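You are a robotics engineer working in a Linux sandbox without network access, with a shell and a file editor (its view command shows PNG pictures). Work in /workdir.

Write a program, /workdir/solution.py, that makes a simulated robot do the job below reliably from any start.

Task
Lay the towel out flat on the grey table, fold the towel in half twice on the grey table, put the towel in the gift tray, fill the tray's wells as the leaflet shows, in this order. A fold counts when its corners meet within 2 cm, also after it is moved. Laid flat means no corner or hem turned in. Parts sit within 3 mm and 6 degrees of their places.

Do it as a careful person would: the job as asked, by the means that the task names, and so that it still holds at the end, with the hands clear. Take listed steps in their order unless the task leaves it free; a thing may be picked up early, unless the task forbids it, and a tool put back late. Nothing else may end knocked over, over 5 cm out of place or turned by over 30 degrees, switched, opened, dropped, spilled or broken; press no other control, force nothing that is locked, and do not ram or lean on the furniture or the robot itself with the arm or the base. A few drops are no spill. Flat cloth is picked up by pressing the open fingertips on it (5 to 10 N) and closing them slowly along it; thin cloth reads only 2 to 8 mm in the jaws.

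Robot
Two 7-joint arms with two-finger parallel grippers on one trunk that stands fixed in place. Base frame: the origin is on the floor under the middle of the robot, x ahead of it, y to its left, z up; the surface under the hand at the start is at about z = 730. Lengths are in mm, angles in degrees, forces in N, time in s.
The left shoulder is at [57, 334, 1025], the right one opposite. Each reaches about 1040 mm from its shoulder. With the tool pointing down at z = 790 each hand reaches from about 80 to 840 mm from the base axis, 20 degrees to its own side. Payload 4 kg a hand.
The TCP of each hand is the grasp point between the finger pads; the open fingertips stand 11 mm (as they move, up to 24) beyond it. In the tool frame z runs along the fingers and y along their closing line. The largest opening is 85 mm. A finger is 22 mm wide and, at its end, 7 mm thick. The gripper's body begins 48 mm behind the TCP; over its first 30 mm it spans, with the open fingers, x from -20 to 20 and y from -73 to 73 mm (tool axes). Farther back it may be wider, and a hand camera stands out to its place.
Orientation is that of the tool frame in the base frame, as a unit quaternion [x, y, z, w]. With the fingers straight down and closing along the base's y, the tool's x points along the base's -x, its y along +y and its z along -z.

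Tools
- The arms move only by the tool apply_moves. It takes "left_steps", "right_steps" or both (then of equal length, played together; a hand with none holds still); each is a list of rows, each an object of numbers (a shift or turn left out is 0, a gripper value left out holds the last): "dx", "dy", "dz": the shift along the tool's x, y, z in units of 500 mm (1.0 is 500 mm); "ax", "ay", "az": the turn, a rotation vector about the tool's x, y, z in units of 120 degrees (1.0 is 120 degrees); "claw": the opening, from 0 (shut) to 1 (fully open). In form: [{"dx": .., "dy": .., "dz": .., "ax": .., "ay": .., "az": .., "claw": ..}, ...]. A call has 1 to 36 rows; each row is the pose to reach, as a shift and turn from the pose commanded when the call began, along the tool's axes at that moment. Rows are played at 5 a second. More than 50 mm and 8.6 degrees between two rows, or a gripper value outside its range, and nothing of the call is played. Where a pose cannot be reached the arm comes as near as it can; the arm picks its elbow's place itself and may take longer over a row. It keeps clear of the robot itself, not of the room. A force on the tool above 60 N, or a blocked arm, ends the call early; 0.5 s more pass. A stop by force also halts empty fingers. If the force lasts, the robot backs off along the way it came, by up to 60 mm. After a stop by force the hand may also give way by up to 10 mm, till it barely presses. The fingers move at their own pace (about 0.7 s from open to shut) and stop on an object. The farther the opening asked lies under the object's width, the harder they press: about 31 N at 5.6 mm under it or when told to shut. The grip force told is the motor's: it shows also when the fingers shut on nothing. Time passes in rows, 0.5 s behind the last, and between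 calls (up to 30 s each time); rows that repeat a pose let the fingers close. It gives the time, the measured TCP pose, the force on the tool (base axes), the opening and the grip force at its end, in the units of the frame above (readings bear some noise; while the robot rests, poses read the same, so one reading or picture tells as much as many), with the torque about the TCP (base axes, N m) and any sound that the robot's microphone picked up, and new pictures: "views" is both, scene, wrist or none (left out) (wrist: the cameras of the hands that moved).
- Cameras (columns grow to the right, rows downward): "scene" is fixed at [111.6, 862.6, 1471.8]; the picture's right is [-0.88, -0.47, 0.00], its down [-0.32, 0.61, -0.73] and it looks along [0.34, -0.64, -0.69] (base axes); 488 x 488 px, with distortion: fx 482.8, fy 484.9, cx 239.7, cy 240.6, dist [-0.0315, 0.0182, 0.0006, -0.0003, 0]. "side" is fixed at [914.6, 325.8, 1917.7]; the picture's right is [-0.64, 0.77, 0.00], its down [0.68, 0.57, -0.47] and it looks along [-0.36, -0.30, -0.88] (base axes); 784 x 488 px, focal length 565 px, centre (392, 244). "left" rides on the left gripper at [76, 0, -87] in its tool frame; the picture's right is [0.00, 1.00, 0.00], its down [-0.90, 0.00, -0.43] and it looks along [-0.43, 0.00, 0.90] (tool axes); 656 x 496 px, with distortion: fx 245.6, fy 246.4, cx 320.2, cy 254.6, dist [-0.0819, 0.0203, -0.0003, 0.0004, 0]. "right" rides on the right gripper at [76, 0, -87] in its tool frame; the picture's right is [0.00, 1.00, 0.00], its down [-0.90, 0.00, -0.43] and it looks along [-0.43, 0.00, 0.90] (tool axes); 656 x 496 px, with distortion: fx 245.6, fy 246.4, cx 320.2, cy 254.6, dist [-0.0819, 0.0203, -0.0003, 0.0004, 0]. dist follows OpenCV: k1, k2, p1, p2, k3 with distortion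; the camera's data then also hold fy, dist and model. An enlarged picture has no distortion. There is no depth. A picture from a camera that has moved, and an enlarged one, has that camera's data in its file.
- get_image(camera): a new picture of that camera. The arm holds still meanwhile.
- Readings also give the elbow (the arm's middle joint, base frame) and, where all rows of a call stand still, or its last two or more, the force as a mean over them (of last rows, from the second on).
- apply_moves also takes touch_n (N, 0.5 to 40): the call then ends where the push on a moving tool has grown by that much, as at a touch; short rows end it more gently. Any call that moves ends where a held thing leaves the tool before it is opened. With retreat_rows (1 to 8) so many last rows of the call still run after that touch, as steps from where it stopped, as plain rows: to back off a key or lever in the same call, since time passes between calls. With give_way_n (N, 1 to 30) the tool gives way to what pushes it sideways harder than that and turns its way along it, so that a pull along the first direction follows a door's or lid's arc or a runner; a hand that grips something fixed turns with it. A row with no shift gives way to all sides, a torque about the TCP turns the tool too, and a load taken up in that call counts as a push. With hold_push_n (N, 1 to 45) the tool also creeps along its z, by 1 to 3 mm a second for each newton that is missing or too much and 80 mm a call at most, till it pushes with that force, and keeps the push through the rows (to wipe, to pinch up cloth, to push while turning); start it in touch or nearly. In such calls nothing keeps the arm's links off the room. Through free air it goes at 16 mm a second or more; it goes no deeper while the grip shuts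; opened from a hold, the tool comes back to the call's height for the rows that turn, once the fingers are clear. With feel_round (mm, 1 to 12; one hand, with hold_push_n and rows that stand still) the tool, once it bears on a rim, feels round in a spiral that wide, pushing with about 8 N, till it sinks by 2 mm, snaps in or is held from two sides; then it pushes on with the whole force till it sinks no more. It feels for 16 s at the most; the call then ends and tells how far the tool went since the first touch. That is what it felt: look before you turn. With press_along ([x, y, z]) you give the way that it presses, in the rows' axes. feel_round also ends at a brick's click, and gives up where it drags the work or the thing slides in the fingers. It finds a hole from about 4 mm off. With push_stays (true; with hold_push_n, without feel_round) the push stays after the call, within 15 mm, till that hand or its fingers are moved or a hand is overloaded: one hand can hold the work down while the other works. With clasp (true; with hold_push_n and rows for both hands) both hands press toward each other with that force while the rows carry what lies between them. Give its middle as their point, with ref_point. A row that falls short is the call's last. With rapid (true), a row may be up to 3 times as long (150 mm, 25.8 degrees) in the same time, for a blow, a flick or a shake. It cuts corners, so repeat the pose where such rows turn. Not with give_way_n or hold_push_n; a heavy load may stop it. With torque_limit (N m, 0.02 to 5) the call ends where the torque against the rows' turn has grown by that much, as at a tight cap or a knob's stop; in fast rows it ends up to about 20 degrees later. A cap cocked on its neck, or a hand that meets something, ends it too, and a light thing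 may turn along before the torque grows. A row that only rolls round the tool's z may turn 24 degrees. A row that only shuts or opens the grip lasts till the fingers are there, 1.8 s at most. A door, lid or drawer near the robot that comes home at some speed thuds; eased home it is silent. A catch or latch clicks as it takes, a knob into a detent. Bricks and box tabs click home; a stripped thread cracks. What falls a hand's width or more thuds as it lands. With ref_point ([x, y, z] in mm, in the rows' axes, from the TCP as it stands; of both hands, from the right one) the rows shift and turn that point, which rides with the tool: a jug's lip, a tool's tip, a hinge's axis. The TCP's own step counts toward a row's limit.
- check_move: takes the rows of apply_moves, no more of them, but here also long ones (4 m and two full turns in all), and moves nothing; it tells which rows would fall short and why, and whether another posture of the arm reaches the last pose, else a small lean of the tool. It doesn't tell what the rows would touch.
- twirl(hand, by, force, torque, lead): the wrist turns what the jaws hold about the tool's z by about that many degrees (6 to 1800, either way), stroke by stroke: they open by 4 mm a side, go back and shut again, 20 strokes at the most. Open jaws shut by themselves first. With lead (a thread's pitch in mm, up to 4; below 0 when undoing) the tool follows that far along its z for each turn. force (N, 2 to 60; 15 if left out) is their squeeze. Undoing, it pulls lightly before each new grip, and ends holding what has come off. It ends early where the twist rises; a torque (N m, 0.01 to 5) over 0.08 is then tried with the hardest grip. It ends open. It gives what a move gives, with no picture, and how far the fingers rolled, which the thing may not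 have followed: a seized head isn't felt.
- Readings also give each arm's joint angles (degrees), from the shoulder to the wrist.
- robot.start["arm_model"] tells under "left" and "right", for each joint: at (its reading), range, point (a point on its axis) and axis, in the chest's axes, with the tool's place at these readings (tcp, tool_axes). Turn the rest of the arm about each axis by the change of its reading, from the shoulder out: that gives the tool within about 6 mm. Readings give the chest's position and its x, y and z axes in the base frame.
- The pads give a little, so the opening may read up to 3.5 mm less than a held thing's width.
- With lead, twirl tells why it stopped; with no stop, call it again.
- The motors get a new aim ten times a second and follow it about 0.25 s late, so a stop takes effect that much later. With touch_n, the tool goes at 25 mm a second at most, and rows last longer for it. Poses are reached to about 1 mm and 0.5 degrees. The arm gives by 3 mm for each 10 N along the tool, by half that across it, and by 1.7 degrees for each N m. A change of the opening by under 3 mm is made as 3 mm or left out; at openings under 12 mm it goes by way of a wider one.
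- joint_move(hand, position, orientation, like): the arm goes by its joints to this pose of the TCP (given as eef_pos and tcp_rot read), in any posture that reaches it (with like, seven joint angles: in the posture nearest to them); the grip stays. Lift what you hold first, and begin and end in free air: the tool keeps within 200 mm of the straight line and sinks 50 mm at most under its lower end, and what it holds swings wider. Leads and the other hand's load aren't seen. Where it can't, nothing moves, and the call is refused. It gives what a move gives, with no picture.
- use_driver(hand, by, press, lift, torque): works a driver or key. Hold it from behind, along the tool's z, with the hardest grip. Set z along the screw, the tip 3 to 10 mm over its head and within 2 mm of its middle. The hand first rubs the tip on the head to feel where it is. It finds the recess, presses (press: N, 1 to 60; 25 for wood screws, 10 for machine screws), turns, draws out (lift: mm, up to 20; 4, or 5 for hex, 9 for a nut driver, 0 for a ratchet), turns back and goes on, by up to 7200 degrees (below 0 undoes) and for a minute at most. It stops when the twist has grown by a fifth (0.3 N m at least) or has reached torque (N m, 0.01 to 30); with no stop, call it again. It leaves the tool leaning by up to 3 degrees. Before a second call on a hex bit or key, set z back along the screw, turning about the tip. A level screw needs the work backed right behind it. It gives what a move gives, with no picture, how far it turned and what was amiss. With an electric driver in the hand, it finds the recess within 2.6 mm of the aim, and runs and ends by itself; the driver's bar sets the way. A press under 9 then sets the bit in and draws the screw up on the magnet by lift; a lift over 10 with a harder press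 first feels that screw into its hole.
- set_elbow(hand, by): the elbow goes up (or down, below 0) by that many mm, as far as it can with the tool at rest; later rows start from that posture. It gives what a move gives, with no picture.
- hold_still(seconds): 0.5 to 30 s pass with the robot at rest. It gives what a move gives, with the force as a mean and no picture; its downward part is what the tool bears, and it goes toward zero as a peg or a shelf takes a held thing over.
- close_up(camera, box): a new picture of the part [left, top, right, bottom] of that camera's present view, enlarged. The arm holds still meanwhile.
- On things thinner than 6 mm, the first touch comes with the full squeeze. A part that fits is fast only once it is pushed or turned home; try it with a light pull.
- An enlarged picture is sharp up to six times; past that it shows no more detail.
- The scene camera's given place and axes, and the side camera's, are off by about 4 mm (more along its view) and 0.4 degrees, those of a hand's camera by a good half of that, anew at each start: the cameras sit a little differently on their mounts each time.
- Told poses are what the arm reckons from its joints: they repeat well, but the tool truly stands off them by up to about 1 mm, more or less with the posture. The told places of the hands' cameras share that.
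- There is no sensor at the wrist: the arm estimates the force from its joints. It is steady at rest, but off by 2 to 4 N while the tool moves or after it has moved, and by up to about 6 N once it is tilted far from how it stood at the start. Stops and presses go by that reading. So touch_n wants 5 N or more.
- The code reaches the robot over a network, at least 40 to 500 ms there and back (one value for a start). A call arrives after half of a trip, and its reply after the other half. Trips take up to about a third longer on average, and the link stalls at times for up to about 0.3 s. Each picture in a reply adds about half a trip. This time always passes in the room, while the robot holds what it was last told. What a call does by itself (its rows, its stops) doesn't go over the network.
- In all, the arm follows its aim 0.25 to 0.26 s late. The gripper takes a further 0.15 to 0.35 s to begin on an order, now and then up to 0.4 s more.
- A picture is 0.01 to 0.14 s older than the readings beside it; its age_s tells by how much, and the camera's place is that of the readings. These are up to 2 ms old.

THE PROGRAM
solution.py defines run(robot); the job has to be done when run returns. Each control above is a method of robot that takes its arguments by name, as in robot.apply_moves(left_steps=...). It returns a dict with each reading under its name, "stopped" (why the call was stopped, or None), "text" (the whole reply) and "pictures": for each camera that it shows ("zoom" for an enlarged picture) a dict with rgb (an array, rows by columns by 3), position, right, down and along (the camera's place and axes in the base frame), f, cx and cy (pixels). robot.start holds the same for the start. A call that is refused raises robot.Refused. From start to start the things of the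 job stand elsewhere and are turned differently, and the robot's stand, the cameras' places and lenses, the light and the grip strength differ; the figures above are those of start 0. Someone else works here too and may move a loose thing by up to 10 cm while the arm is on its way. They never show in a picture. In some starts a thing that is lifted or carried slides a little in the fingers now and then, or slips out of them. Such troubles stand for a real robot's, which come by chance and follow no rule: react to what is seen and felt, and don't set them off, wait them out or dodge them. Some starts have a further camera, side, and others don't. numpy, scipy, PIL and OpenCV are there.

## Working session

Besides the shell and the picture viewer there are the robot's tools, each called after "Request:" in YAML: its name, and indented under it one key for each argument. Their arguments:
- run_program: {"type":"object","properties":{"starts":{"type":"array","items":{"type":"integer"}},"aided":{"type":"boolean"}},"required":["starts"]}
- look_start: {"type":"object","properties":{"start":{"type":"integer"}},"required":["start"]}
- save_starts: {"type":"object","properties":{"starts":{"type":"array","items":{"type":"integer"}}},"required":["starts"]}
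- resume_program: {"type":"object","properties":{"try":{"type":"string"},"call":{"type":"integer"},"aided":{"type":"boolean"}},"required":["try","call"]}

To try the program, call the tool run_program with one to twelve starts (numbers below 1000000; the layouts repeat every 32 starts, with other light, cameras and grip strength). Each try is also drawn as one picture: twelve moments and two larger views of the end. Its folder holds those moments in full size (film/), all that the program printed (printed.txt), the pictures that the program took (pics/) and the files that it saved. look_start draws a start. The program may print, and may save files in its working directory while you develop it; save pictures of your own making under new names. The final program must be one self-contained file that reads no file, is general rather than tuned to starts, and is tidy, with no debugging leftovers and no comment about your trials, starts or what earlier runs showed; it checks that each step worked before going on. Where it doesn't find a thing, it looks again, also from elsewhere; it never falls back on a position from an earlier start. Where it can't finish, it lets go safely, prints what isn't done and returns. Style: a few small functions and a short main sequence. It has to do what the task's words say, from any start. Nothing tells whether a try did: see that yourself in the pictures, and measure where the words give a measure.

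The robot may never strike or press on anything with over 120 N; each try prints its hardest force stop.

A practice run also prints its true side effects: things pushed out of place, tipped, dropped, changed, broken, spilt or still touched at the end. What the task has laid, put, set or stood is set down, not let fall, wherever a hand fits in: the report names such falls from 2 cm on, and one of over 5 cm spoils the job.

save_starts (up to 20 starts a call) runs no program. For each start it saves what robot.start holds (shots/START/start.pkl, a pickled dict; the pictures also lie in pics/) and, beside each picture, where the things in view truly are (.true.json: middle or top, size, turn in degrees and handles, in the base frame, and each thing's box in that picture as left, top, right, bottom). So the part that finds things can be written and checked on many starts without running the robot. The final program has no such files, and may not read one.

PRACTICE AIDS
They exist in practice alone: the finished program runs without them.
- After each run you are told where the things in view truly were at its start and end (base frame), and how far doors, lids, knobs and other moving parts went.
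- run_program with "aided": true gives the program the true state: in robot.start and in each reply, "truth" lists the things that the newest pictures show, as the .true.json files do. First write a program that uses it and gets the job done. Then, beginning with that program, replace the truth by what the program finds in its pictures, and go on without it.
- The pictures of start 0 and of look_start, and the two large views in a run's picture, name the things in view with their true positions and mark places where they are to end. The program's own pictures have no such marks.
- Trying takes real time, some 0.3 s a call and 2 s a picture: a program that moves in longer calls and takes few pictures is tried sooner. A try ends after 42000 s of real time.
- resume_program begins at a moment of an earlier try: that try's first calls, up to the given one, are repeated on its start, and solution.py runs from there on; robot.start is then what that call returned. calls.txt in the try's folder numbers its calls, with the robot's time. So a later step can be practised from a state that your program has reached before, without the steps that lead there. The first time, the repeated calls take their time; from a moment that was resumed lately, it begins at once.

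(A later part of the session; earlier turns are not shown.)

```bash
cd /workdir; cat src/c_cloth.py
```

```text
# ---------------------------------------------------------------- seeing the towel

TOWEL = np.array([293, 410])
CORNERS = np.array([[-1, -1], [1, -1], [1, 1], [-1, 1]])


class Towel:
    """The towel's outline on a level plane."""

    def __init__(self, cam, low, high, z=TABLE + 3):
        self.plan = Plan(cam, low, high, z)
        maps = tints(self.plan.rgb)
        self.teal = morph((maps[1] < -.3) & (maps[2] > -.25) & self.plan.seen, cv2.MORPH_OPEN, 1)
        bodies = blobs(morph(self.teal, cv2.MORPH_CLOSE, 11), 3000)
        self.mask = None
        if bodies:
            self.trace(bodies[0], maps)

    def trace(self, body, maps):
        """Adds the pale stripes and hems to the teal body."""
        around = morph(body, cv2.MORPH_DILATE, 30)
        table = ~morph(body, cv2.MORPH_DILATE, 12) & (abs(maps[1:]) < .2).all(0)
        _, red, blue = (image - blurred(image * table, 20) / (blurred(table, 20) + 1e-6) for image in maps)
        narrow = morph(maps[0], cv2.MORPH_TOPHAT, 12)
        stripes = (narrow > .13) & (maps[0] > .12) | (narrow - blue > .17) & (blue < -.05) & (narrow > .03)
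        mask = around & ((red < -.17) & (blue > -.25) | stripes & (blue > -.35) & (red < .15))
        mask = morph(morph(mask, cv2.MORPH_CLOSE, 3), cv2.MORPH_OPEN, 2) | morph(body, cv2.MORPH_ERODE, 4)
        self.body, self.mask = body, ndimage.binary_fill_holes(blobs(mask)[0])
        self.ring = self.plan.places(outline(self.mask))
        self.middle = self.plan.xy[self.mask].mean(0)
        self.share = self.mask.sum() / TOWEL.prod()
        dy, dx = np.gradient(blurred(self.teal, 1.5))
        ways = (dx + 1j * dy) ** 2 * morph(self.mask, cv2.MORPH_ERODE, 5)
        self.grain = [blurred(part, 7) for part in (ways.real, ways.imag, abs(ways))]

    def spot(self, site, tip, along, depth):
        """Where to pinch close to a tip so that both fingers, closing across a way, bear on cloth."""
        grid = np.dstack(np.meshgrid(np.arange(-34, 35), np.arange(-34, 35)))
        patch = (abs(grid @ along) < 13) & (abs(grid @ across(along)) < 31)
        cover = cv2.filter2D(self.mask.astype(np.float32), -1, patch / patch.sum())
        x, y = np.moveaxis(self.plan.xy, -1, 0)
        free = self.mask & (x > site.near + 15) & (x < site.far) & (y > site.right + 28 + 22 * abs(along[0]))
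        merit = cover - .008 * abs(length(self.plan.xy - tip) - depth) + 9 * free
        return self.plan.xy.reshape(-1, 2)[merit.argmax()]

    def tips(self):
        return cv2.approxPolyDP(cv2.convexHull(self.ring.astype(np.float32)), 5, True)[:, 0].astype(float)

    def hem_share(self, tips):
        """How much of the line between two tips the stripes meet squarely, as they do a long hem that lies on top."""
        along = unit(tips[1] - tips[0])
        band = np.linspace(*tips, 40)[:, None] + np.outer(np.arange(-24, 25, 6), across(along))
        real, imag, total = (self.plan.at(image, band) for image in self.grain)
        return (((real - 1j * imag) * (along @ (1, 1j)) ** 2).real > .75 * total + .001).any(1).mean()

    def corners(self):
        """Where the sides of a four-sided outline meet, from the near right corner on by the far right one."""
        frame = turning(nearest(cv2.minAreaRect(self.ring.astype(np.float32))[2], 0, 90))
        corners = []
        for signs in CORNERS:
            local = self.ring @ frame * signs
            away, lines = local.max(0) - local, []
            for k in (0, 1):
                side = (away[:, k] > np.maximum(away[:, 1 - k], 15)) & (away[:, k] < 100) & (away[:, 1 - k] < 70)
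                lines.append(cv2.fitLine(self.ring[side].astype(np.float32), cv2.DIST_L1, 0, .01, .01).reshape(2, 2)
                             if side.sum() > 10 else np.array([frame[:, k], self.middle]))
            normals = np.array([across(way) for way, _ in lines])
            corners.append(np.linalg.lstsq(normals, [n @ line[1] for n, line in zip(normals, lines)], rcond=None)[0])
        return np.array(corners)

    def blunt(self):
        """How far the outline stays from each corner."""
        return np.array([length(self.ring - corner).min() for corner in self.corners()])

    def is_oblong(self, size, under, over, sharp=12):
        """Whether the outline has four sharp corners and sides of about these lengths."""
        corners = self.corners()
        excess = length(corners - np.roll(corners, -1, 0)) - np.tile(size, 2)
        return (excess > -np.resize(under, 4)).all() and excess.max() < over and self.blunt().max() < sharp

    def box(self):
        """The corners of the least rectangle round the teal body, in the same order."""
        box = cv2.boxPoints(cv2.minAreaRect(self.plan.xy[self.body].astype(np.float32)))
        return box[(box @ CORNERS.T).argmax(0)]

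    def has_flap(self):
        """Whether part of a packet's top is turned back, so that its stripes cross the others."""
        _, along = sides_at(self.box(), 0)
        real, imag, total = (image[morph(self.body, cv2.MORPH_ERODE, 8)] for image in self.grain)
        return total[((real - 1j * imag) * (along @ (1, 1j)) ** 2).real < 0].sum() > .12 * total.sum()


def see_towel(hands, site, height=430, turn=0):
    """The towel on the table, looked for farther afield if it is not where it is worked on."""
    for wider, aside in ((0, 0), (90, 0), (90, 220)):
        low, high = (site.near - 20, site.right - 30 + aside), (site.far + 30 + wider, site.right + 550 + aside)
        towel = Towel(hands.look("left" if low[1] > -275 else "right", low, high, height, turn=turn), low, high)
        if towel.mask is not None:
            return towel
    raise Failed("the towel was not found on the table")


def two_views(hands, site):
    """The towel as seen with the hand turned both ways, which evens out how its camera is mounted."""
    return [see_towel(hands, site, 480, turn) for turn in (-90, 90)]


def sides_at(corners, k):
    """The ways from a near corner along the hem and along the side edge."""
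    return unit(corners[3 - k] - corners[k]), unit(corners[k ^ 1] - corners[k])


def shortfall(hands, corners, k, z=TABLE + 3, slant=0):
    """How far within the side edge a folded towel's top layer ends near a corner, at the hem and a stripe farther on.

    On a whole layer the stripes run square to that edge; where the layer ends, they break off. Seen at a slant
    from outside, a layer that stands up falls shorter. The corner itself, as seen from close by, comes last.
    """
    inward, along = sides_at(corners, k)
    middle = corners[k] + 20 * inward + 28 * along
    hand = "left" if middle[1] > -100 else "right"
    cam = hands.look(hand, middle - 50, middle + 50, 290, z, aside=-290 * slant * inward)
    u, v = np.meshgrid(np.arange(-16, 72, .5), np.arange(-24, 62, .5))
    places, inner = corners[k] + np.outer(v, inward) + np.outer(u, along), (v > 15) & (u > 8)
    red, green = (shades(cam, blurred(cam["rgb"][..., c], .7), places, z).reshape(u.shape) + 6 for c in (0, 1))
    tint = np.log(red / green)
    teal = morph(tint < np.percentile(tint[inner], (25, 92)).mean(), cv2.MORPH_OPEN, 1)
    side = np.percentile(np.where(teal, v, v.max()).min(0)[u[0] > 12], 20)
    hem = np.median(np.where(teal, u, u.max()).min(1)[v[:, 0] > side + 15])
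    dv, du = np.gradient(blurred(red, 1.5) / np.ptp(np.percentile(red[inner], (25, 92))))
    broken = ndimage.binary_opening((abs(dv) > np.maximum(abs(du), .08)) & (u > hem - 9), np.ones((1, 9)))
    shorts = [v[broken & part].max(initial=side) - side for part in (u < hem + 20, u > hem + 24)]
    return *shorts, corners[k] + side * inward + hem * along


def best_tips(towel, side):
    """The two tips that likeliest end a long hem, rather on a given side, and how much of that hem shows.

    Where no hem shows, they are the tips farthest apart.
    """
    pairs = [np.array(tips) for tips in itertools.combinations(towel.tips(), 2)]
    spans = np.array([length(first - second) for first, second in pairs])
    shown = np.array([towel.hem_share(tips) for tips in pairs]) * (spans > 240)
    sides = (np.mean(pairs, axis=1) - towel.middle) @ side
    k = np.argmax(np.minimum(shown, .8) - abs(spans - 405) / 400 + sides / 3000 - (shown < .4))
    return (pairs[k], shown[k]) if shown[k] >= .4 else (pairs[spans.argmax()], 0)


# ---------------------------------------------------------------- handling the towel

LEFT_HAND_LIMIT = -475       # the left hand works in a tray whose middle is no farther right than this
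PATIENCE = 3000              # s, after which the towel is not spread again


def on_cloth(hand, xy, up, yaw, lean=(0, 0)):
    """The pose with both fingertips this far above the table; it leans only across their closing line."""
    p = in_reach(hand, pose(xy, TABLE + up, yaw, lean), heading(yaw))
    return shifted(p, z=6 * np.sin(np.radians(length(p[4:]))))


def pair_of(first, second, up, bound_for=None):
    """Poses for the hands at two places, closing across the line between them; back to back if these are close."""
    out, y = unit(first - second), (first + (second if bound_for is None else bound_for))[1]
    if (out[1] if abs(out[1]) > .35 else out[0] * y) < 0:
        first, second, out = second, first, -out
    span, poses = length(first - second), {}
    for hand, xy, way in (("left", first, -out), ("right", second, out)):
        easy = easy_yaw(hand, xy)
        yaw = nearest(bearing(way), easy)
        if span > 240 or abs(yaw - easy) > 165:
            yaw = nearest(yaw, easy + (nearest(bearing(out), 90) - 90) / 2, 180)
        poses[hand] = on_cloth(hand, xy, up, yaw, 7 * way * (span < 170))
    return kept_apart(poses)


def kept_apart(poses):
    """The poses, with the nearer hand leaning as well where the farther one's wrist would lean into it."""
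    near, far = sorted(BOTH, key=lambda hand: poses[hand][0])
    way = unit(poses[far][:2] - poses[near][:2])
    wrists = {hand: p[:2] - WRIST * axes(p)[:2, 2] for hand, p in poses.items()}
    lean = np.degrees(max(0, 178 - length(wrists[far] - wrists[near])) / WRIST)
    return {**poses, near: poses[near] + pose((0, 0), lean / 10, 0, lean * way)}


def holding(hands):
    return [hand for hand in BOTH if 1 < hands.width(hand) < 15]


def closing(spot, openings, way=0 * X, lower=0):
    """Poses that keep the fingertips on the cloth as they shut or part.

    Where a way is given, the finger on that side rests at the spot and the other one moves, that much lower.
    """
    for k, opening in enumerate(openings):
        short = np.hypot(57, 5.5) - np.sqrt(57 ** 2 - (opening / 2 - 5.5) ** 2)     # parted fingers reach less far
        tilt = lower * min(1 / (opening + 7), .05)
        shift = -way * opening / 2 if way.any() else k % 2 * 1.5 * heading(spot[3])
        yield spot + pose(shift, -short - tilt * opening / 2, 0, np.degrees(tilt) * way)


def come_down(hands, goals, opening):
    """Sets the parted fingertips down gently; returns whether they got there."""
    ways = {hand: [shifted(goal, z=up) for up in (22, 8, 3, 0)] for hand, goal in goals.items()}
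    return not (hands.travel({hand: shifted(goal, z=45) for hand, goal in goals.items()}, claw=opening)
                or hands.move(ways, step=25, wait=2))


def pinch(hands, spots, opening=48, *scoop):
    """Presses the fingertips on the cloth and shuts them slowly; returns whether all these hands hold it."""
    openings = np.linspace(opening, 0, opening // 4 + 1)
    ways = {hand: list(closing(spot, openings, *scoop)) for hand, spot in spots.items()}
    if not come_down(hands, {hand: way[0] for hand, way in ways.items()}, opening):
        return False
    hands.play({hand: way[1:] for hand, way in ways.items()}, openings[1:], {})
    hands.grip(spots, 0)
    return set(spots) <= set(holding(hands))


def let_go(hands, which, opening=40):
    hands.move({hand: hands.aim[hand] for hand in which}, claw=opening)
    hands.lift([hand for hand in which if hands.aim[hand][2] < TABLE + 200], 70, step=25)


def take_tips(hands, site, towel, tips):
    for depth, up in ((0, -1.5), (35, -3)):
        spots = pair_of(*(towel.spot(site, tip, unit(tips[0] - tips[1]), depth) for tip in tips), up)
        if length(spots["left"][:2] - spots["right"][:2]) < 120 or not all(map(reaches, BOTH, spots.values())):
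            return False
        if pinch(hands, spots):
            return True
        let_go(hands, BOTH)
    return False


def gap_of(hands):
    return hands.aim["left"][:2] - hands.aim["right"][:2]


def middle_of(hands):
    return (hands.aim["left"][:2] + hands.aim["right"][:2]) / 2


def lead(hands, path, step=25, rigid=False, wait=0):
    """Leads both hands along (middle, height, gap from the right hand to the left one, and maybe a lean along x).

    Led rigidly, they keep their leans along the gap.
    """
    steps, before = [], unit(gap_of(hands))
    for middle, up, gap, *lean in path:
        poses = {}
        for hand in BOTH:
            yaw = hands.aim[hand][3] + nearest(bearing(gap) - bearing(before), 0)
            own = hands.aim[hand][4:] @ before if rigid else -7 * SIDE[hand] * (length(gap) < 170)
            p = pose(middle + SIDE[hand] * gap / 2, TABLE + up, yaw, sum(lean) * X + own * unit(gap))
            poses[hand] = in_reach(hand, in_reach(hand, p, across(unit(gap))))
        steps.append(kept_apart(poses))
    return hands.move({hand: [poses[hand] for poses in steps] for hand in BOTH}, step=step, wait=wait)


def hang_up(hands, site):
    """Lifts the towel clear of the table, with the hands side by side."""
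    gap, middle = gap_of(hands), middle_of(hands)
    turn = nearest(90 - bearing(gap), 0)
    return lead(hands, [(middle + t * (site.middle - middle), 100 + 250 * t, turning(t * turn) @ gap)
                        for t in (0, .33, .67, 1)], 35)


def stretch(hands, most):
    """Parts the hands step by step till the cloth begins to pull."""
    pulls = []
    while length(gap_of(hands)) < most and len(holding(hands)) == 2:
        if hands.move({hand: shifted(hands.aim[hand], 6 * SIDE[hand] * Y) for hand in BOTH}, wait=1):
            return
        pulls.append((hands.force("right") - hands.force("left"))[1] / 2)
        if pulls[-1] > np.median(pulls) + 2.5:
            return


def lay_down(hands, site, to_edge):
    """Draws the hanging towel out on the table; the hem that hangs over the near edge cannot stay turned in."""
    gap = gap_of(hands)
    y = max(site.middle[1], min(site.right + 50 + gap[1] / 2, 345))
    if to_edge:
        path = ((340, 315, 0, 0), (340, 305, 0, 0), (340, 304, 0, 0), (330, 295, 0, 0), (240, 255, 0, 0),
                (150, 175, 0, 0), (15, 25, 0, -12), (-10, 14, 0, -15))
    else:
        path = ((-25, 320, 0, 0), (-25, 240, 0, 0), (-25, 235, 0, 0), (70, 215, 0, 0), (283, 15, 0, 0), (303, 3, 40, 0))
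    return lead(hands, [(np.array([site.near + x, y]), up, gap - slack * Y, lean) for x, up, slack, lean in path], 30)


def trail(hands, site, hand):
    """Lets the towel hang from one hand and lays it down, so that the corner that hung lowest comes to lie bare."""
< truncated lines 293-310 >
...+ 40)),
                                              TABLE + 12, hands.aim[hand][3])) for hand in held}, step=20)
    let_go(hands, BOTH)


def shake_out(hands, site, towel):
    """Takes as few layers as it can at the near left tip and lets the others fall open."""
    tip = max(towel.tips(), key=lambda tip: tip[1] - 2 * tip[0])
    xy = towel.spot(site, tip, Y, 0)
    hand = "left" if xy[1] > -200 else "right"
    for up in (11, 8.5, 6, 3.5, 1, -2):
        if pinch(hands, {hand: on_cloth(hand, xy, up, nearest(90, easy_yaw(hand, xy), 180))}):
            trail(hands, site, hand)
            break
    set_down(hands, site)


def spread(hands, site, towel, tips, whole_hem):
    """Lifts the towel by two tips, draws them apart and lays it down."""
    if not take_tips(hands, site, towel, tips):
        return shake_out(hands, site, see_towel(hands, site))
    to_edge = whole_hem and (towel.middle - tips[0]) @ across(gap_of(hands)) < 0
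    if not hang_up(hands, site):
        stretch(hands, length(gap_of(hands)) + 5 if whole_hem else 445)
    if len(holding(hands)) == 2 and not lay_down(hands, site, to_edge):
        return let_go(hands, BOTH)
    if holding(hands):
        trail(hands, site, min(holding(hands), key=hands.width))
    set_down(hands, site)


def draw_in(hands, site, towel):
    """Slides a towel that hangs over the near edge onto the table, pressing on its far corners."""
    inner = towel.plan.xy[morph(towel.mask, cv2.MORPH_ERODE, 24)]
    spots = np.array([inner[np.argmax(inner @ (1, side))] for side in (.8, -.8)])
    if length(spots[0] - spots[1]) < 150:
        spots = towel.middle + np.array([75 * Y, -75 * Y])
    goals = spots + np.outer(np.clip(site.far - 42 - spots[:, 0], 5, 140), X)
    path = [pair_of(*spots, up) for up in (30, 15, 5, -2)] + [pair_of(*goals, up) for up in (-2, 15)]
    hands.travel(path[0], TABLE + 60, claw=30)
    hands.move({hand: [step[hand] for step in path[1:]] for hand in BOTH}, step=15)


def on_table(hands, site):
    """A view of the towel, after drawing in what hangs over the near edge."""
    towel = see_towel(hands, site)
    for _ in range(2):
        if towel.ring[:, 0].min() < site.near + 8 and towel.ring[:, 0].max() < site.far - 25:
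            draw_in(hands, site, towel)
            towel = see_towel(hands, site)
    return towel


def rub(hands, xy, way, up, openings, higher=0):
    """One finger holds the cloth down at a place while the other one, along a way from it, moves to these openings."""
    spots = {hand: on_cloth(hand, xy, up, nearest(bearing(way) + 90, easy_yaw(hand, xy), 180)) for hand in BOTH}
    hand = min(BOTH, key=lambda hand: (not reaches(hand, spots[hand]), abs(length(xy - SHOULDER[hand][:2]) - 450)))
    path = list(closing(spots[hand], openings, -way, -higher))
    if come_down(hands, {hand: path[0]}, openings[0]):
        hands.play({hand: path[:1] + path + path[-1:] * 2}, [*openings] + 3 * [openings[-1]], {})
        if openings[-1] < 30:
            hands.move({hand: shifted(path[-1], -6 * way, 4)}, claw=openings[-1] + 12, wait=3)
    hands.lift([hand], 45, step=25)


def smooth_corner(hands, corners, k, up):
    """Sweeps a corner flat that stands up."""
    way = -unit(sum(sides_at(corners, k)))
    rub(hands, corners[k] - 52 * way, way, up, range(4, 60, 5), .7)


def lay_flat(hands, site, afresh):
    """Spreads the towel pass by pass, at least once if afresh, and shakes it out where that leads nowhere."""
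    blind = nearly = 0
    for passes in itertools.count():
        towel = on_table(hands, site)
        if towel.is_oblong(TOWEL, 12, 20, sharp=25) and towel.blunt().max() > 6:
            for k in np.flatnonzero(towel.blunt() > 6):
                smooth_corner(hands, towel.corners(), k, -.5)
            towel = see_towel(hands, site)
        if towel.is_oblong(TOWEL, (7, 12), 20, sharp=11) and (passes or not afresh):
            return
        if hands.now["clock"] > PATIENCE:
            raise Failed("the towel would not lie flat and fold evenly")
        tips, shown = best_tips(towel, X if nearly == 2 else -X)
        blind, nearly = 0 if shown else blind + 1, nearly + (towel.share > .85)
        if blind > 2 or nearly > 4 or towel.is_oblong(TOWEL[::-1] / 2, 25, 35, sharp=20):
            shake_out(hands, site, towel)
            blind = nearly = 0
        else:
            spread(hands, site, towel, tips, shown >= .6 and towel.share > .55 and length(tips[0] - tips[1]) > 340)


def draw_out(hands, way, goal, hang, path, step=18):
    """Lifts the pinched towel till it hangs, and draws it out along a way, the crease to a goal.

    The path gives distances before the goal, with heights. Where the arms meet as they rise, the hands turn lower down.
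    Returns whether both hands still hold the towel.
    """
    gap, middle = 1.01 * gap_of(hands), middle_of(hands)
    square = length(gap) * across(way) * np.sign(across(way) @ (unit(gap) + Y / 2))
    turn = nearest(bearing(square) - bearing(gap), 0)
    landing = [(goal - way * back, up, square) for back, up in path]
    for shares in (((.5, 0), (1, 0), (1, .33), (1, .67)), ((.6, .1), (.65, .4), (.9, .7))):
        rising = [(middle, up * hang, turning(t * turn) @ gap) for up, t in (*shares, (1, 1))]
        if not lead(hands, rising + landing[:1], rigid=True, wait=10):
            return not lead(hands, landing[1:], step, rigid=True) and len(holding(hands)) == 2
    return False


def slip_off(hands, way, opening, farther=0):
    """Opens the fingers while the hands move on, so that they do not push the cloth back, and lifts them."""
    on = np.append(np.array([.2, .2, .2, .2, .5, .75, 1, 1]) * opening / 2, opening / 2 + np.linspace(0, farther, 3))
    hands.play({hand: [in_reach(hand, shifted(hands.aim[hand], by * way), way) for by in on] for hand in BOTH},
               5 + np.minimum(2 * on, opening), {})
    hands.lift(BOTH, 70, step=20)


def corners_of(views):
    return np.mean([towel.corners() for towel in views], axis=0)


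def first_fold(hands, site):
    """Halves the towel's length; its ends go down past the table's edge first, so that they cannot turn in."""
    corners = corners_of(two_views(hands, site))
    ends = (corners[[0, 1]] + corners[[3, 2]]) / 2
    spots = pair_of(*(ends + np.outer((14, -14), unit(ends[1] - ends[0]))), -.5)
    if not pinch(hands, spots) or max(map(hands.width, BOTH)) > 6:
        return False
    goal = np.array([site.far - 65, max(-100, site.right + (220 if site.right < 0 else 200))])
    edge = goal[0] - site.near
    if not draw_out(hands, X, goal, 227, ((edge + 25, 217), (edge + 25, 155), (edge - 60, 145), (20, 25), (0, 9))):
        return False
    slip_off(hands, X, 36)
    return True


def inside(edge, opposite, depth):
    """Two places just within the ends of an edge, this far toward the opposite edge."""
    inward = (opposite - edge) / length(opposite - edge)[:, None]
    return edge + np.outer((15, -15), unit(edge[1] - edge[0])) + depth * inward


def facing(edge, opposite):
    """The way square to an edge that leads toward the opposite one."""
    way = across(unit(edge[1] - edge[0]))
    return way * np.sign(way @ (opposite - edge)[0])


def lay_over(hands, targets):
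    """Carries the held edge in a low arc to two places; returns whether both hands still hold it."""
    start, goal, gap = middle_of(hands), targets.mean(0), gap_of(hands)
    last = unit(targets[1] - targets[0]) * length(gap) * np.sign((targets[1] - targets[0]) @ gap)
    angles = np.array([20, 45, 70, 95, 120, 145, 165, 180])
    arc = [(start + (1 - cos) / 2 * (goal - start), 78 * sin + angle / 15, gap + (1 - cos) / 2 * (last - gap))
           for angle, (cos, sin) in zip(angles, heading(angles).T)]
    return not lead(hands, arc, 20, rigid=True, wait=2) and len(holding(hands)) == 2


def square_up(hands, site):
    """Slides the top layer of the once folded towel till its sides meet the lower one's; returns the corners, or None.

    One finger stops the lower layer's edge while the other one draws the top layer toward it.
    """
    smoothed = set()
    for tries_left in (3, 2, 1, 0):
        views = two_views(hands, site)
        if not views[0].is_oblong(TOWEL[::-1] / (2, 1), (9, 13), 22):
            return None
        corners = corners_of(views)
        at_hem, (right, left) = np.transpose([shortfall(hands, corners, k)[:2] for k in (0, 3)])
        curled = {k for k, more in zip((0, 3), at_hem - (right, left)) if more > 6} - smoothed
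        if not tries_left or not curled and right < 6.5 and left < 5:
            return corners if max(*at_hem, right, left) < 12 else None
        for k in curled:
            smooth_corner(hands, corners, k, .5)
            smoothed.add(k)
        if not curled:
            k, short, stop = (0, right, 1) if right > left else (3, left, 0)
            inward, along = sides_at(corners, k)
            openings = np.arange(min(short, 14) + 20.5, 14.5, -3.2) - stop
            rub(hands, corners[k] + stop * inward + 13 * along, inward, -2, openings, 2.8)


def second_fold(hands, corners):
    """Halves the towel's width by scooping up its right side and laying it on the left one, where it is swept flat."""
    edge, goal = corners[[0, 1]], corners[[3, 2]]
    way = -facing(goal, edge)
    if not pinch(hands, pair_of(*inside(edge, goal, 45), -1, goal.mean(0)), 58, facing(edge, goal), 2.8):
        return False
    if not lay_over(hands, inside(goal, edge, 54)):
        return False
    slip_off(hands, way, 44, 24)
    for xy in inside(goal, edge, 60)[::-1]:
        rub(hands, xy, way, 2, range(4, 80, 5), 3)
    return True


def even_up(hands, corners, floor, crimped):
    """Draws a packet's top layers out over the lower ones; returns whether their corners meet.

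    The fingers leave the top corners bent up, so these are bent the other way for a moment.
    """
    (inward, along), first = sides_at(corners, 3), corners[3]
    for higher in (5.2, 4.2, 3.4, 2.8, 2.8, 2.8, None):
        *shorts, corner = shortfall(hands, corners, 3, TABLE + floor + 2, .5)
        short, at, corners = max(shorts), corner + 9 * along, corners + corner - corners[3]
        if crimped and short < 13.5 or higher is None or short > 45 or (first - corner) @ inward > 30:
            return short < 15.5
        if not crimped and (short < 13.5 or higher < 4):
            rub(hands, at + (45 + short / 2) * inward, -inward, floor + 1, (40, 35, 30, 25, 25, 25, 30, 35, 40))
            crimped = True
        else:
            rub(hands, at + 7 * inward, inward, floor + .3, np.arange(short + 25, 25, -3.2), higher)


def slide_tray(hands, site, by):
    """Draws the tray to the left by its wall from inside, or pushes it to the right from outside."""
    site.measure_tray(hands, 0)
    if abs(by) > 20:
        way = np.sign(by) * Y
        start = in_reach("right", pose(site.in_tray(Y * (TRAY[1] / 2 - 3) - 22 * way), TABLE + 16, site.tray[2] - 270))
        hands.travel({"right": shifted(start, z=40)}, claw=70)
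        hands.move({"right": [start, shifted(start, by * Y + 8 * way), shifted(start, by * Y)]}, step=8)
        hands.lift(["right"], 70)
        site.tray[1] += by
        site.measure_tray(hands, 0)


def to_tray(hands, site):
    """Scoops up the last crease and draws the towel over the wall into the tray.

    Its hems trail all the way, so that they can neither turn in nor shift against each other.
    """
    crease, hems = see_towel(hands, site).corners()[np.array([[0, 1], [3, 2]])]
    goal, way = site.in_tray(BED - (10, 42)), turning(site.tray[2]) @ -Y
    if pinch(hands, pair_of(*inside(crease, hems, 56), .5, goal), 68, facing(crease, hems), 3.5):
        start, gap = middle_of(hands), gap_of(hands)
        square = length(gap) * across(way) * np.sign(across(way) @ gap)
        path = [(start + 12 * way, 30, gap), (start + 40 * way, 62, gap)]
        path += [(goal - back * way, up, square) for back, up in ((170, 62), (110, 62), (50, 48), (20, 30), (0, 19))]
        if not lead(hands, path, 15, rigid=True):
            hands.move({hand: hands.aim[hand] for hand in BOTH}, claw=70, wait=2)
            hands.move({hand: shifted(hands.aim[hand], z=90) for hand in BOTH}, step=20)
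            return hands.part()
    set_down(hands, site)


def towel_at_tray(hands, site):
    middle = site.in_tray(BED)
    return Towel(hands.look("right", middle - 180, middle + 180, 330), middle - 180, middle + 180, TRAY_FLOOR + 8)


def packet_in_tray(hands, site):
    """The packet's corners if it lies whole and smooth within its compartment, else None."""
    towel = towel_at_tray(hands, site)
    if towel.mask is None or towel.has_flap():
        return None
    box, inside = towel.box(), abs(site.from_tray(towel.plan.xy[towel.body]) - BED) < (142, 120)
    sides = length(box[0] - box[[1, 3]])
    return box if inside.all() and (sides > (168, 130)).all() and (sides < (228, 172)).all() else None


def settles_in_tray(hands, site):
    """Evens the packet up in the tray; returns whether it lies well."""
    corners = packet_in_tray(hands, site)
    if corners is None or not even_up(hands, corners, TRAY_FLOOR - TABLE, True):
        return False
    return packet_in_tray(hands, site) is not None


def out_of_tray(hands, site):
    """Lifts a towel that lies badly in the tray, or on its rim, back onto the table."""
    towel = towel_at_tray(hands, site)
    if towel.mask is not None:
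        places = towel.plan.xy[morph(towel.body, cv2.MORPH_ERODE, 8)]
        places = places[(abs(site.from_tray(places) - BED) < (95, 85)).all(-1)]
        if len(places):
            xy = places[places[:, 1].argmax()]
            if any(pinch(hands, {"right": on_cloth("right", xy, up, -90)}) for up in (10, 6)):
                hands.lift(["right"], 300, step=25)
                trail(hands, site, "right")
            set_down(hands, site)
            site.measure_tray(hands, 0)


def fold_and_pack(hands, site):
    """Folds the flat towel twice and puts it in the tray; returns what went wrong, or None."""
    if not first_fold(hands, site):
        return "the hands did not hold the towel through the first fold"
    corners = square_up(hands, site)
    if corners is None:
        return "the first fold came out uneven"
    if not second_fold(hands, corners):
        return "the hands did not hold the towel through the second fold"
    towel = see_towel(hands, site)
    if not towel.is_oblong(TOWEL[::-1] / 2, 14, 24, sharp=20) or towel.has_flap():
        return "the second fold came out askew"
    if not even_up(hands, towel.box(), 0, False):
        return "the corners did not meet in the second fold"
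    too_far = max(0, LEFT_HAND_LIMIT - site.tray[1])
    slide_tray(hands, site, too_far)
    to_tray(hands, site)
    slide_tray(hands, site, -too_far)
    if not settles_in_tray(hands, site):
        out_of_tray(hands, site)
        return "the folds came apart on the way to the tray"
```

```bash
cd /workdir; sed -n 288,314p src/c_cloth.py; cat src/f_main.py; cat dev/qh.py; cat dev/q5.py; cat dev/mkq.sh; cat dev/build.sh
```

```text
    return lead(hands, [(np.array([site.near + x, y]), up, gap - slack * Y, lean) for x, up, slack, lean in path], 30)


def trail(hands, site, hand):
    """Lets the towel hang from one hand and lays it down, so that the corner that hung lowest comes to lie bare."""
    way, yaw = -SIDE[hand] * Y, nearest(90, easy_yaw(hand, site.middle), 180)
    path = [in_reach(hand, pose(site.middle + on * way, TABLE + up, yaw))
            for on, up in ((-230, 490), (-215, 420), (-140, 330), (150, 20), (170, 3))]
    let_go(hands, [OTHER[hand]])
    hands.travel({hand: hands.aim[hand], **hands.out_of_way(hand, path[-1][1])})
    hands.move({hand: path}, step=30)


def set_down(hands, site):
    """Lets go of the towel, lowering it onto the free table first if it hangs."""
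    held = holding(hands)
    if any(hands.aim[hand][1] < site.right + 20 for hand in held):
        hands.lift(held, 80, step=20)
        by = site.right + 60 - min(hands.aim[hand][1] for hand in held)
        hands.move({hand: in_reach(hand, pose(hands.aim[hand][:2] + by * Y, *hands.aim[hand][2:4]))
                    for hand in held}, step=20)
    if any(hands.aim[hand][2] > TABLE + 20 for hand in held):
        hands.move({hand: in_reach(hand, pose(np.maximum(hands.aim[hand][:2], (site.near + 60, site.right + 40)),
                                              TABLE + 12, hands.aim[hand][3])) for hand in held}, step=20)
    let_go(hands, BOTH)


# ---------------------------------------------------------------- the job

def pack_towel(hands, site):
    """Lays the towel flat, folds it twice and puts it in the tray, beginning anew where a step went wrong."""
    lay_flat(hands, site, False)
    while trouble := fold_and_pack(hands, site):
        print(f"Beginning anew at {hands.now['clock']:.0f} s: {trouble}.")
        set_down(hands, site)
        lay_flat(hands, site, True)


def hands_clear(hands):
    """Lowers what a hand still holds till it touches, lets go and lifts both hands."""
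    for hand in BOTH:
        if hands.now[hand + "_gripper_force"] > 5 and hands.width(hand) > 1:
            hands.move({hand: shifted(hands.aim[hand], z=TABLE + 10 - hands.aim[hand][2])}, step=5, touch_n=5)
            let_go(hands, [hand], hands.width(hand) + 25)
        hands.lift([hand], max(1, TABLE + 200 - hands.aim[hand][2]))


def run(robot):
    hands = Hands(robot)
    steps = {"making room": clear_room, "folding and packing the towel": pack_towel, "filling the wells": fill_wells}
    try:
        site = Site(hands)
        for name in list(steps):
            steps[name](hands, site)
            del steps[name]
        print("Done: the folded towel is in the gift tray and the six wells are filled.")
    except Exception as trouble:
        print(f"Not done: {', '.join(steps)} ({trouble}).")
    hands_clear(hands)
def site_of(h,tx,ty):
    s=Site.__new__(Site); s.tray=np.array([tx,ty,0.]); s.right=ty+143; s.far=h.free_to=tx+153; s.near=tx-190; s.left=s.right+700
    s.middle=np.array([(s.near+s.far)/2,np.clip(s.right+245,-160,340)]); return s
def cs():
    D.truth=D.robot.get_image(camera='scene').get('truth'); return tcorners()[0]
def fm(h,tag):
    o=[]
    for n in BOTH:
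        m=h.measured(n,h.aim[n][3])-h.aim[n]
        o.append('%s F%s M%s dz%.1f dl%s w%.1f'%(n[0],np.round(h.force(n)).astype(int).tolist(),np.round(h.now[n+'_moment'],2).tolist(),m[2],np.round(m[4:],1).tolist(),h.width(n)))
    log(tag,*o)
def tile(h,n,tag,size=55):
    p=h.aim[n][:2]; cam=h.zoom(n,p-size,p+size,TABLE+10); im=cv2.resize(cam['rgb'][...,::-1],(330,250),interpolation=cv2.INTER_AREA)
    cv2.putText(im,'%s %s'%(tag,n[0]),(5,20),0,.6,(0,0,255),2); D.ims.append(im); T=D.ims+[0*im]*(-len(D.ims)%5)
    cv2.imwrite('m.jpg',np.vstack([np.hstack(T[i:i+5]) for i in range(0,len(T),5)]))
def where(tag,ref=None):
    c=cs()
    if c is not None: log('  ',tag,*['%d,%d,%d'%tuple(v) for v in (c-(*(ref if ref is not None else (0,0)),730)).round()])
def layers(tag,ref):
    c=cs()
    if c is None: return log(tag,'none')
    if not hasattr(D,'o'): D.o=np.argsort(c[:,2])
    log('  ',tag,*['%d,%d,%d'%tuple(v) for v in (c[D.o]-(*ref,730)).round()],'max %d'%max(length(a-b) for a in c for b in c))
def jog(h,xy,way,up,openings,higher,ref,release):
    spots = {hand: on_cloth(hand, xy, up, nearest(bearing(way) + 90, easy_yaw(hand, xy), 180)) for hand in BOTH}
    hand = min(BOTH, key=lambda hand: (not reaches(hand, spots[hand]), abs(length(xy - SHOULDER[hand][:2]) - 450)))
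    path = list(closing(spots[hand], openings, -way, -higher))
    come_down(h, {hand: path[0]}, openings[0]); layers('down dz%.1f'%(h.measured(hand,0)-h.aim[hand])[2],ref); tile(h,hand,'down',40)
    h.play({hand: path[:1] + path + path[-1:] * 2}, [*openings] + 3 * [openings[-1]], {}); layers('shut dz%.1f w%.1f'%((h.measured(hand,0)-h.aim[hand])[2],h.width(hand)),ref); tile(h,hand,'shut',40)
    if release: h.move({hand: shifted(path[-1], -6 * way, 4)}, claw=openings[-1] + 12, wait=3); layers('rel',ref); tile(h,hand,'rel',40)
    h.lift([hand], 45, step=25); layers('free',ref); tile(h,hand,'free',40)
def run(robot):
    h=Hands(robot); site=site_of(h,*SITE); D.folding=1
    corners=see_towel(h,site).box(); inward,along=sides_at(corners,3); ref=None
    for J in JOGS:
        *shorts, corner = shortfall(h, corners, 3, TABLE + 2, .5)
        short, at, corners = max(shorts), corner + 9 * along, corners + corner - corners[3]
        if ref is None: ref=corner; layers('0',ref)
        if J is None: break
        J(h,at,inward,along,short,ref)
std=lambda pin,up,higher,rel,end=25:(lambda h,at,inward,along,short,ref:jog(h,at+pin*inward,inward,up,np.arange(short+32-pin,end,-3.2),higher,ref,rel))
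#!/bin/bash
cd /workdir; (cat dev/qh.py dev/$1; echo "$2") > dev/cur.py; dev/build.sh dev/cur.py
#!/bin/bash
# build.sh main.py [nodebug]
cd /workdir; cat src/a_core.py src/b_site.py src/c_cloth.py src/d_seeparts.py src/e_parts.py $1 > solution.py
[ -z "$2" ] && cat dev/dbg.py >> solution.py
python3 -c "import ast;ast.parse(open('solution.py').read())"
```

```bash
cd /workdir; cat dev/q4.py; cat dev/q2.py; cat dev/dbg.py; ls runs | tail -12; cat runs/152*/log.txt | head -40
```

```text
def lay_back(h,way):
    start,gap=middle_of(h),gap_of(h)
    lead(h,[(start+on*way,up,gap) for on,up in BACK],12,rigid=True); slip_off(h,way,44,24)
def run(robot):
    h=Hands(robot); site=site_of(h,*SITE); D.folding=1; near=min(BOTH,key=lambda n:h.aim[n][0]); ref=h.aim[near][:2].copy()
    where('',ref)
    lay_back(h,-Y); where('off',ref); tile(h,near,'off')
    for _ in range(NT):
        corners=square_up(h,site); log('sq',corners is not None)
        edge,goal=corners[[0,1]],corners[[3,2]]
        pinch(h, pair_of(*inside(edge, goal, 45), -1, goal.mean(0)), 58, facing(edge, goal), 2.8); tile(h,near,'p',35); where('',ref)
        lay_back(h,-Y); where('off',ref); tile(h,near,'off')
def run(robot):
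    h=Hands(robot); site=site_of(h,*SITE); D.folding=1
    corners=corners_of(two_views(h,site)); edge,goal=corners[[0,1]],corners[[3,2]]; where('0',edge[0])
    spots=pair_of(*inside(edge,goal,45),-1,goal.mean(0)); near=min(BOTH,key=lambda n:spots[n][0])
    pinch(h,spots,58,facing(edge,goal),2.8); fm(h,'p'); tile(h,near,'p'); where('',edge[0])
    targets=inside(goal,edge,54)
    start, end, gap = middle_of(h), targets.mean(0), gap_of(h)
    last = unit(targets[1] - targets[0]) * length(gap) * np.sign((targets[1] - targets[0]) @ gap)
    angles = np.array([20, 45, 70, 95, 120, 145, 165, 180])
    arc = [(start + (1 - cos) / 2 * (end - start), 78 * sin + angle / 15, gap + (1 - cos) / 2 * (last - gap)) for angle, (cos, sin) in zip(angles, heading(angles).T)]
    for a,b in ((0,1),(1,3),(3,5),(5,8)):
        lead(h,arc[a:b],20,rigid=True); tile(h,near,'a%d'%b); where('a w%.1f %.1f'%(h.width('left'),h.width('right')),edge[0])
    way=-facing(goal,edge); slip_off(h,way,44,24); tile(h,near,'off'); where('off',edge[0])
    for xy in inside(goal, edge, 60)[::-1]: rub(h, xy, way, 2, range(4, 80, 5), 3)
    where('swept',edge[0])
# ---- debug wrapper (never part of the final program)
import pickle, time, functools
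class D: match=0; contrast=0; spool=0; hang=0; flip=1; shares=((.06,.94),(.2,.8)); back=55; press=(2,5); only1=0; q=None; ims=[]; thick=(1.5,2.8); depth=(27,42); up=-1; snaps=0; sides=0; n=0; robot=None; hands=None; truth=None; t0=time.time(); tag=''; pulls=[]; folding=0
def log(*a):
    with open('log.txt','a') as f: print('%5.0f'%(D.hands.now['clock'] if D.hands else 0),*[np.round(x,1).tolist() if isinstance(x,(np.ndarray,float,np.floating)) else x for x in a],file=f)
def true(name,cam='scene'):
    r=D.robot.get_image(camera=cam); return [t for t in r.get('truth') or [] if name in t['name']]
def tcorners():
    t=[t for t in D.truth or [] if t['name']=='towel']
    return (np.array(t[0]['own_corners']),t[0]['lies_open']) if t else (None,None)
def ttowel(tag=''):
    c,o=tcorners()
    if c is not None and tag=='hang': log('  hang z',(c[:,2]-730).astype(int).tolist())
    return c
def snap(name,P=None,size=700,cam='scene'):
    if P is None: r=D.robot.get_image(camera=cam); p=r['pictures'][cam]
    else:
        if not hasattr(D,cam): setattr(D,cam,D.robot.get_image(camera=cam)['pictures'][cam])
        c=getattr(D,cam); px=project(c,np.array(P,float)); H,W=c['rgb'].shape[:2]
        s=min(size*c['f']/((np.array(P)-c['position'])@c['along'])/2,W/2-1); sy=s*H/W
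        x=np.clip(px[0],s,W-s-1);y=np.clip(px[1],sy,H-sy-1)
        r=D.robot.close_up(camera=cam,box=[int(v) for v in(x-s,y-sy,x+s,y+sy)]); p=r['pictures']['zoom']
    D.truth=r.get('truth'); D.n+=1; cv2.imwrite('s%02d_%s.jpg'%(D.n,name),p['rgb'][...,::-1]); ttowel(name)
class Spy:
    def __init__(s,r): s.r=r; s.start=r.start; s.Refused=r.Refused; s.calls=0
    def __getattr__(s,k):
        f=getattr(s.r,k)
        def g(**a):
            r=f(**a); s.calls+=1
            if k=='close_up': D.zoom=r['pictures']['zoom']
            if r.get('truth') and r.get('pictures'): D.truth=r['truth']
            if r.get('stopped') and 'as much as was asked' not in r['stopped']: log('  STOP',r['stopped'].split(';')[0][11:],'at',np.array(r['left_eef_pos']),np.array(r['right_eef_pos']))
            return r
        return g
def keep(kind,**k):
    D.n+=1; name='s%02d_%s'%(D.n,kind); pickle.dump(dict(k,truth=D.truth),open(name+'.pkl','wb')); return name
def wrap(name,after):
    f=globals().get(name)
    def g(*a,**k):
        r=f(*a,**k); after(r,*a,**k); return r
    globals()[name]=g
_hi=Hands.__init__
def _hinit(s,r): _hi(s,r); D.hands=s
Hands.__init__=_hinit
_pl=Hands.play
def _play(s,rows,*a):
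    r=_pl(s,rows,*a)
    if r=='fell short': log('  SHORT',*[x for h in rows for x in(h[0],rows[h][-1].round().astype(int).tolist(),'at',s.aim[h][:4].round().astype(int).tolist())],s.now['text'][s.now['text'].find('short')-60:][:200].replace('\n',' '))
    return r
Hands.play=_play
def gaps():
    c,o=tcorners()
    return '' if c is None else 'open %.2f '%o+(' '.join('%d,%d'%tuple((c[i]-c[j])[:2]) for i in range(4) for j in range(i+1,4) if length(c[i]-c[j])<100) if o>.35 else quad())*D.folding
_ti=Towel.__init__
def _tinit(s,cam,*a,**k):
    name=keep('towel',cam=cam,args=a); _ti(s,cam,*a,**k); s.name=name
    if D.tag or s.mask is None: return
    im=s.plan.rgb[...,::-1].copy(); cv2.polylines(im,[outline(s.mask)],True,(0,0,255))
    c=ttowel()
    for i,q in enumerate(c if c is not None else []): cv2.circle(im,tuple(int(v) for v in q[:2]-s.plan.low),4,[(255,0,255),(0,255,255),(255,0,0),(0,255,0)][i],-1)
    s.im=im; cv2.imwrite(name+'.jpg',im.transpose(1,0,2)); q=s.corners()
    log(name,'#%d'%D.robot.calls,'share %.2f'%s.share,'sides',length(q-np.roll(q,-1,0)).round().astype(int).tolist(),'blunt %d'%max(length(s.ring-p).min() for p in q),gaps())
Towel.__init__=_tinit
_ec=two_views
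def two_views(*a):
    D.tag='x'; r=_ec(*a); D.tag=''; D.folding=1; q=np.mean([t.corners() for t in r],0); c,o=tcorners()
    log('views #%d'%D.robot.calls,length(q-np.roll(q,-1,0)).round().astype(int).tolist(),gaps(),'true %.1f'%true_skew() if .4<r[0].share<.7 else ''); return r
def _short(r,h,q,k,*a):
    cam=D.zoom; name=keep('short',cam=cam,q=q,k=k,a=a)
    z=(a or [733])[0]; inward,along=sides_at(q,k); u,v=np.meshgrid(np.arange(-16,72,.5),np.arange(-24,62,.5)); P=q[k]+np.outer(v,inward)+np.outer(u,along)
    rgb=np.dstack([shades(cam,cam['rgb'][...,c],P,z).reshape(u.shape) for c in(2,1,0)]); im=rgb.copy(); cv2.putText(im,'%.1f %.1f'%tuple(r[:2]),(10,160),0,.5,(0,128,255),2); cv2.imwrite(name+'.png',im)
    c,_=tcorners(); t=''
    if c is not None:
        c=c[length(c[:,:2]-r[2])<70]; c=c[np.argsort(-c[:,2])]; t=' '.join('%d,%d,%d'%((p[:2]-r[2])@along,(p[:2]-r[2])@inward,p[2]-730) for p in c)
        if len(c)>2: t+=' max %d'%max(length(a-b) for a in c for b in c)
    log('  short',name[:3],k,'%.0f/%.0f'%r[:2],'true',t)
wrap('shortfall',_short)
wrap('smooth_corner',lambda r,h,q,k,up:log('  smooth',k))
def true_skew():
    c,_=tcorners()
    if c is None: return 0
    top,low=(c[[0,3]],c[[1,2]]) if c[[0,3],2].mean()>c[[1,2],2].mean() else (c[[1,2]],c[[0,3]])
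    return (top-low)[:,1].mean()
def _tips(r,t,*a):
    log('  hem %.2f span %d'%(r[1],length(r[0][0]-r[0][1])))
    for q in r[0]: cv2.circle(t.im,tuple(int(v) for v in q-t.plan.low),10,(0,0,255),2)
    cv2.imwrite(t.name+'.jpg',t.im.transpose(1,0,2))
wrap('best_tips',_tips)
def quad(way=None):
    c,o=tcorners()
    if c is None: return ''
    c=c[np.argsort(-c[:,2])]; return ' '.join('%d,%d'%tuple(v) for v in (c-c.mean(0))[:,:2].round())+' max %d'%max(length(a-b) for a in c for b in c)
wrap('draw_out',lambda r,h,way,*a:log('  drawn',r,h.width('left'),h.width('right')))
def state(tag):
    h=D.hands
    if D.snaps: snap(tag,(*middle_of(h),745),330)
    else: D.truth=D.robot.get_image(camera='scene').get('truth')
    c,o=tcorners()
    if c is not None: log('  C',tag,*['%d,%d,%d'%tuple(v) for v in (c-(0,0,730)).round()],'w',h.width('left'),h.width('right'))
def pic2(tag):
    h=D.hands
    for n in BOTH:
        if n not in h.lens: h.picture(n)
        p=h.aim[n][:2]; cam=h.zoom(n,p-45,p+45,TABLE+15); im=cv2.resize(cam['rgb'][...,::-1],(330,250))
        cv2.putText(im,'%s %s %.1f'%(tag,n[0],h.width(n)),(5,20),0,.6,(0,0,255),2); D.ims.append(im); cv2.imwrite('m.jpg',np.hstack(D.ims))
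wrap('lay_over',lambda r,*a:state('over'))
wrap('second_fold',lambda r,*a:r or log('  fold2',r))

wrap('pinch',lambda r,h,spots,*a,**k:log('  pinch',*['%s(%d,%d) lean %d w %.1f F %d'%(n[0],*spots[n][:2],length(spots[n][4:]),h.width(n),h.force(n)[2]) for n in spots]))
wrap('stretch',lambda r,h,m:(log('  stretch',*D.pulls[:1],*D.pulls[1:][-5:],'w',h.width('left'),h.width('right')),open('pulls.txt','a').write(' '.join(D.pulls)+'\n'),D.pulls.clear()))
wrap('trail',lambda r,h,s,hand:log('  trail',hand))
wrap('draw_in',lambda r,*a:log('  draw_in'))
wrap('lay_down',lambda r,h,s,e:e and log('  to edge'))
def leaflet():
    r=D.robot.get_image(camera='scene'); t=[t for t in r.get('truth') or [] if 'leaf' in t['name'] and 'box' in t]
    if t:
        b=np.clip(t[0]['box'],0,487); cv2.imwrite('leaflet.jpg',D.robot.close_up(camera='scene',box=[int(b[0]),int((b[1]+b[3])/2-20),int(b[2]),int(b[3])])['pictures']['zoom']['rgb'][...,::-1])
_pi=parts_in
def parts_in(cam,low,high,fallen):
    name=keep('parts',cam=cam,args=(low,high),fallen=list(fallen)); D.spool=0; r=_pi(cam,low,high,fallen); o=[]
    T=[t for t in D.truth or [] if any(k in t['name'] for k in('spool','cedar','soap'))]
    for p in r:
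        t=min(T,key=lambda t:length(p.xy-t['centre'][:2]),default=None)
        o.append('%s%s(%d,%d)'%(p.name,'' if p.stands else '_LYING%d'%p.turn,*p.xy)+('' if t is None else '[%s %.0f]'%(t['name'][:2],length(p.xy-t['centre'][:2]))))
    ((o or D.spool) and log(name,' '.join(o),'m%.2f'%D.spool if D.spool else '')); return r
wrap('survey',lambda r,h,s,w,*a:log('survey',*['%s%s:%.1f'%(p.name,'' if p.stands else 'L',p.doubt) for p in r]))
wrap('grasp',lambda r,h,hand,g,w:r or log('  grasp failed',hand,g,h.width(hand)))
wrap('shake_out',lambda r,*a:(log('  shake_out'),setattr(D,'folding',0)))
wrap('settles_in_tray',lambda r,*a:log('  in tray',r))
_wv=well_in_view
def well_in_view(h,s,k):
    z=h.zoom; got=[]; h.zoom=lambda *a:(got.append(z(*a)),got[0])[1]
    r=_wv(h,s,k); del h.zoom; name=keep('well',cam=got[0],tray=s.tray.copy(),k=k); im=got[0]['rgb'][...,::-1].copy()
    for q in project(got[0],np.column_stack([r[0]+(well_rim(k)[0]-(WELLS[k][1],WELL_ROW))@turning(s.tray[2]).T,np.full(40,RIM)])): cv2.circle(im,tuple(int(v) for v in q),1,(255,0,0),-1)
    cv2.imwrite(name+'.jpg',im); r[1]>.65 or log('  well',k,r[0],'c %.2f'%r[1]); return r
def _filled(r,h,s,k,*a):
    r or log('fill',k,r)
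wrap('fill_well',_filled)
_mt=Site.measure_tray
def _mtr(s,*a): _mt(s,*a); log('tray',s.tray,'match %.2f contrast %.2f'%(D.match,D.contrast))
Site.measure_tray=_mtr
_un=Hands.untwist
def _unt(s):
    q={h:s.now[h+'_joint angles'] for h in BOTH}; _un(s)
    for h in BOTH:
        if q[h][1]<0 or abs(q[h][0])>110: log('  untwist',h,np.array(q[h]).astype(int).tolist(),np.array(s.now[h+'_joint angles']).astype(int).tolist())
Hands.untwist=_unt
def tpart(xy):
    t=[t for t in D.robot.get_image(camera='right').get('truth') or [] if any(k in t['name'] for k in('spool','cedar','soap'))]
    t=min(t,key=lambda t:length(xy-t['centre'][:2]),default=None); return t and (t['name'][:6],t['centre'],t['yaw'],t['tilt'])
_fi=fish_out
def fish_out(h,s,p):
    log('  fish',p.name,p.xy,'%d'%p.turn,np.array(p.size),'%.2f'%p.doubt,tpart(p.xy)); _fi(h,s,p)
wrap('stand_up',lambda r,h,p:log('  stand_up',p.name,tpart(p.xy) or [(t['name'][:6],t['tilt']) for t in true(p.name)]))
_si=Site.__init__
def _sinit(s,h): _si(s,h); log('site',s.tray,'%.2f'%D.match,s.near,s.far,s.right,s.left)
Site.__init__=_sinit
wrap('out_of_tray',lambda r,*a:log('  out_of_tray'))
wrap('insert',lambda r,h,s,k,seat:log('  insert',k,r,h.measured('right',-180)[:3]-seat[:3]))
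_run=run
def run(robot):
    D.robot=Spy(robot)
    try: _run(D.robot)
    except Exception as e:
        import traceback; log("CRASH",repr(e),[(f.name,f.lineno) for f in traceback.extract_tb(e.__traceback__)][-4:])
    finally: log('END real %.0f'%(time.time()-D.t0))
_eu=even_up
def even_up(h,q,floor,c):
    r=_eu(h,q,floor,c); log('  even',r,'#%d'%D.robot.calls); return r or D.force
D.force=0
146_start217
146_start218
146_start219
146_start220
146_start221
146_start222
147_start222
148_start222
149_start222
150_start222
151_start222
152_start216
  381 s01_towel #3 share 0.26 sides [209, 146, 210, 152] blunt 2 open 0.26 0,-14 -2,5 2,4 2,5 max 24
  384   short s02 3 22/22 true 0,22,16 -1,3,13 2,4,8 2,3,1 max 24
  384    0 2,-3,1 2,-4,8 -2,-3,13 0,-22,16 max 24
  390    down dz2.9 3,-3,0 2,-3,1 -1,-1,2 0,-23,20 max 28
  394    shut dz1.9 w27.6 3,-8,0 2,-9,1 -1,-6,1 2,-30,30 max 37
  396    rel 3,2,1 2,1,2 -1,8,3 1,-14,22 max 29
  398    free 3,2,1 1,1,4 -1,8,10 0,-13,19 max 23
  401   short s03 3 21/22 true 1,20,19 0,0,10 1,6,4 3,5,1 max 23
  401 END real 1032
```

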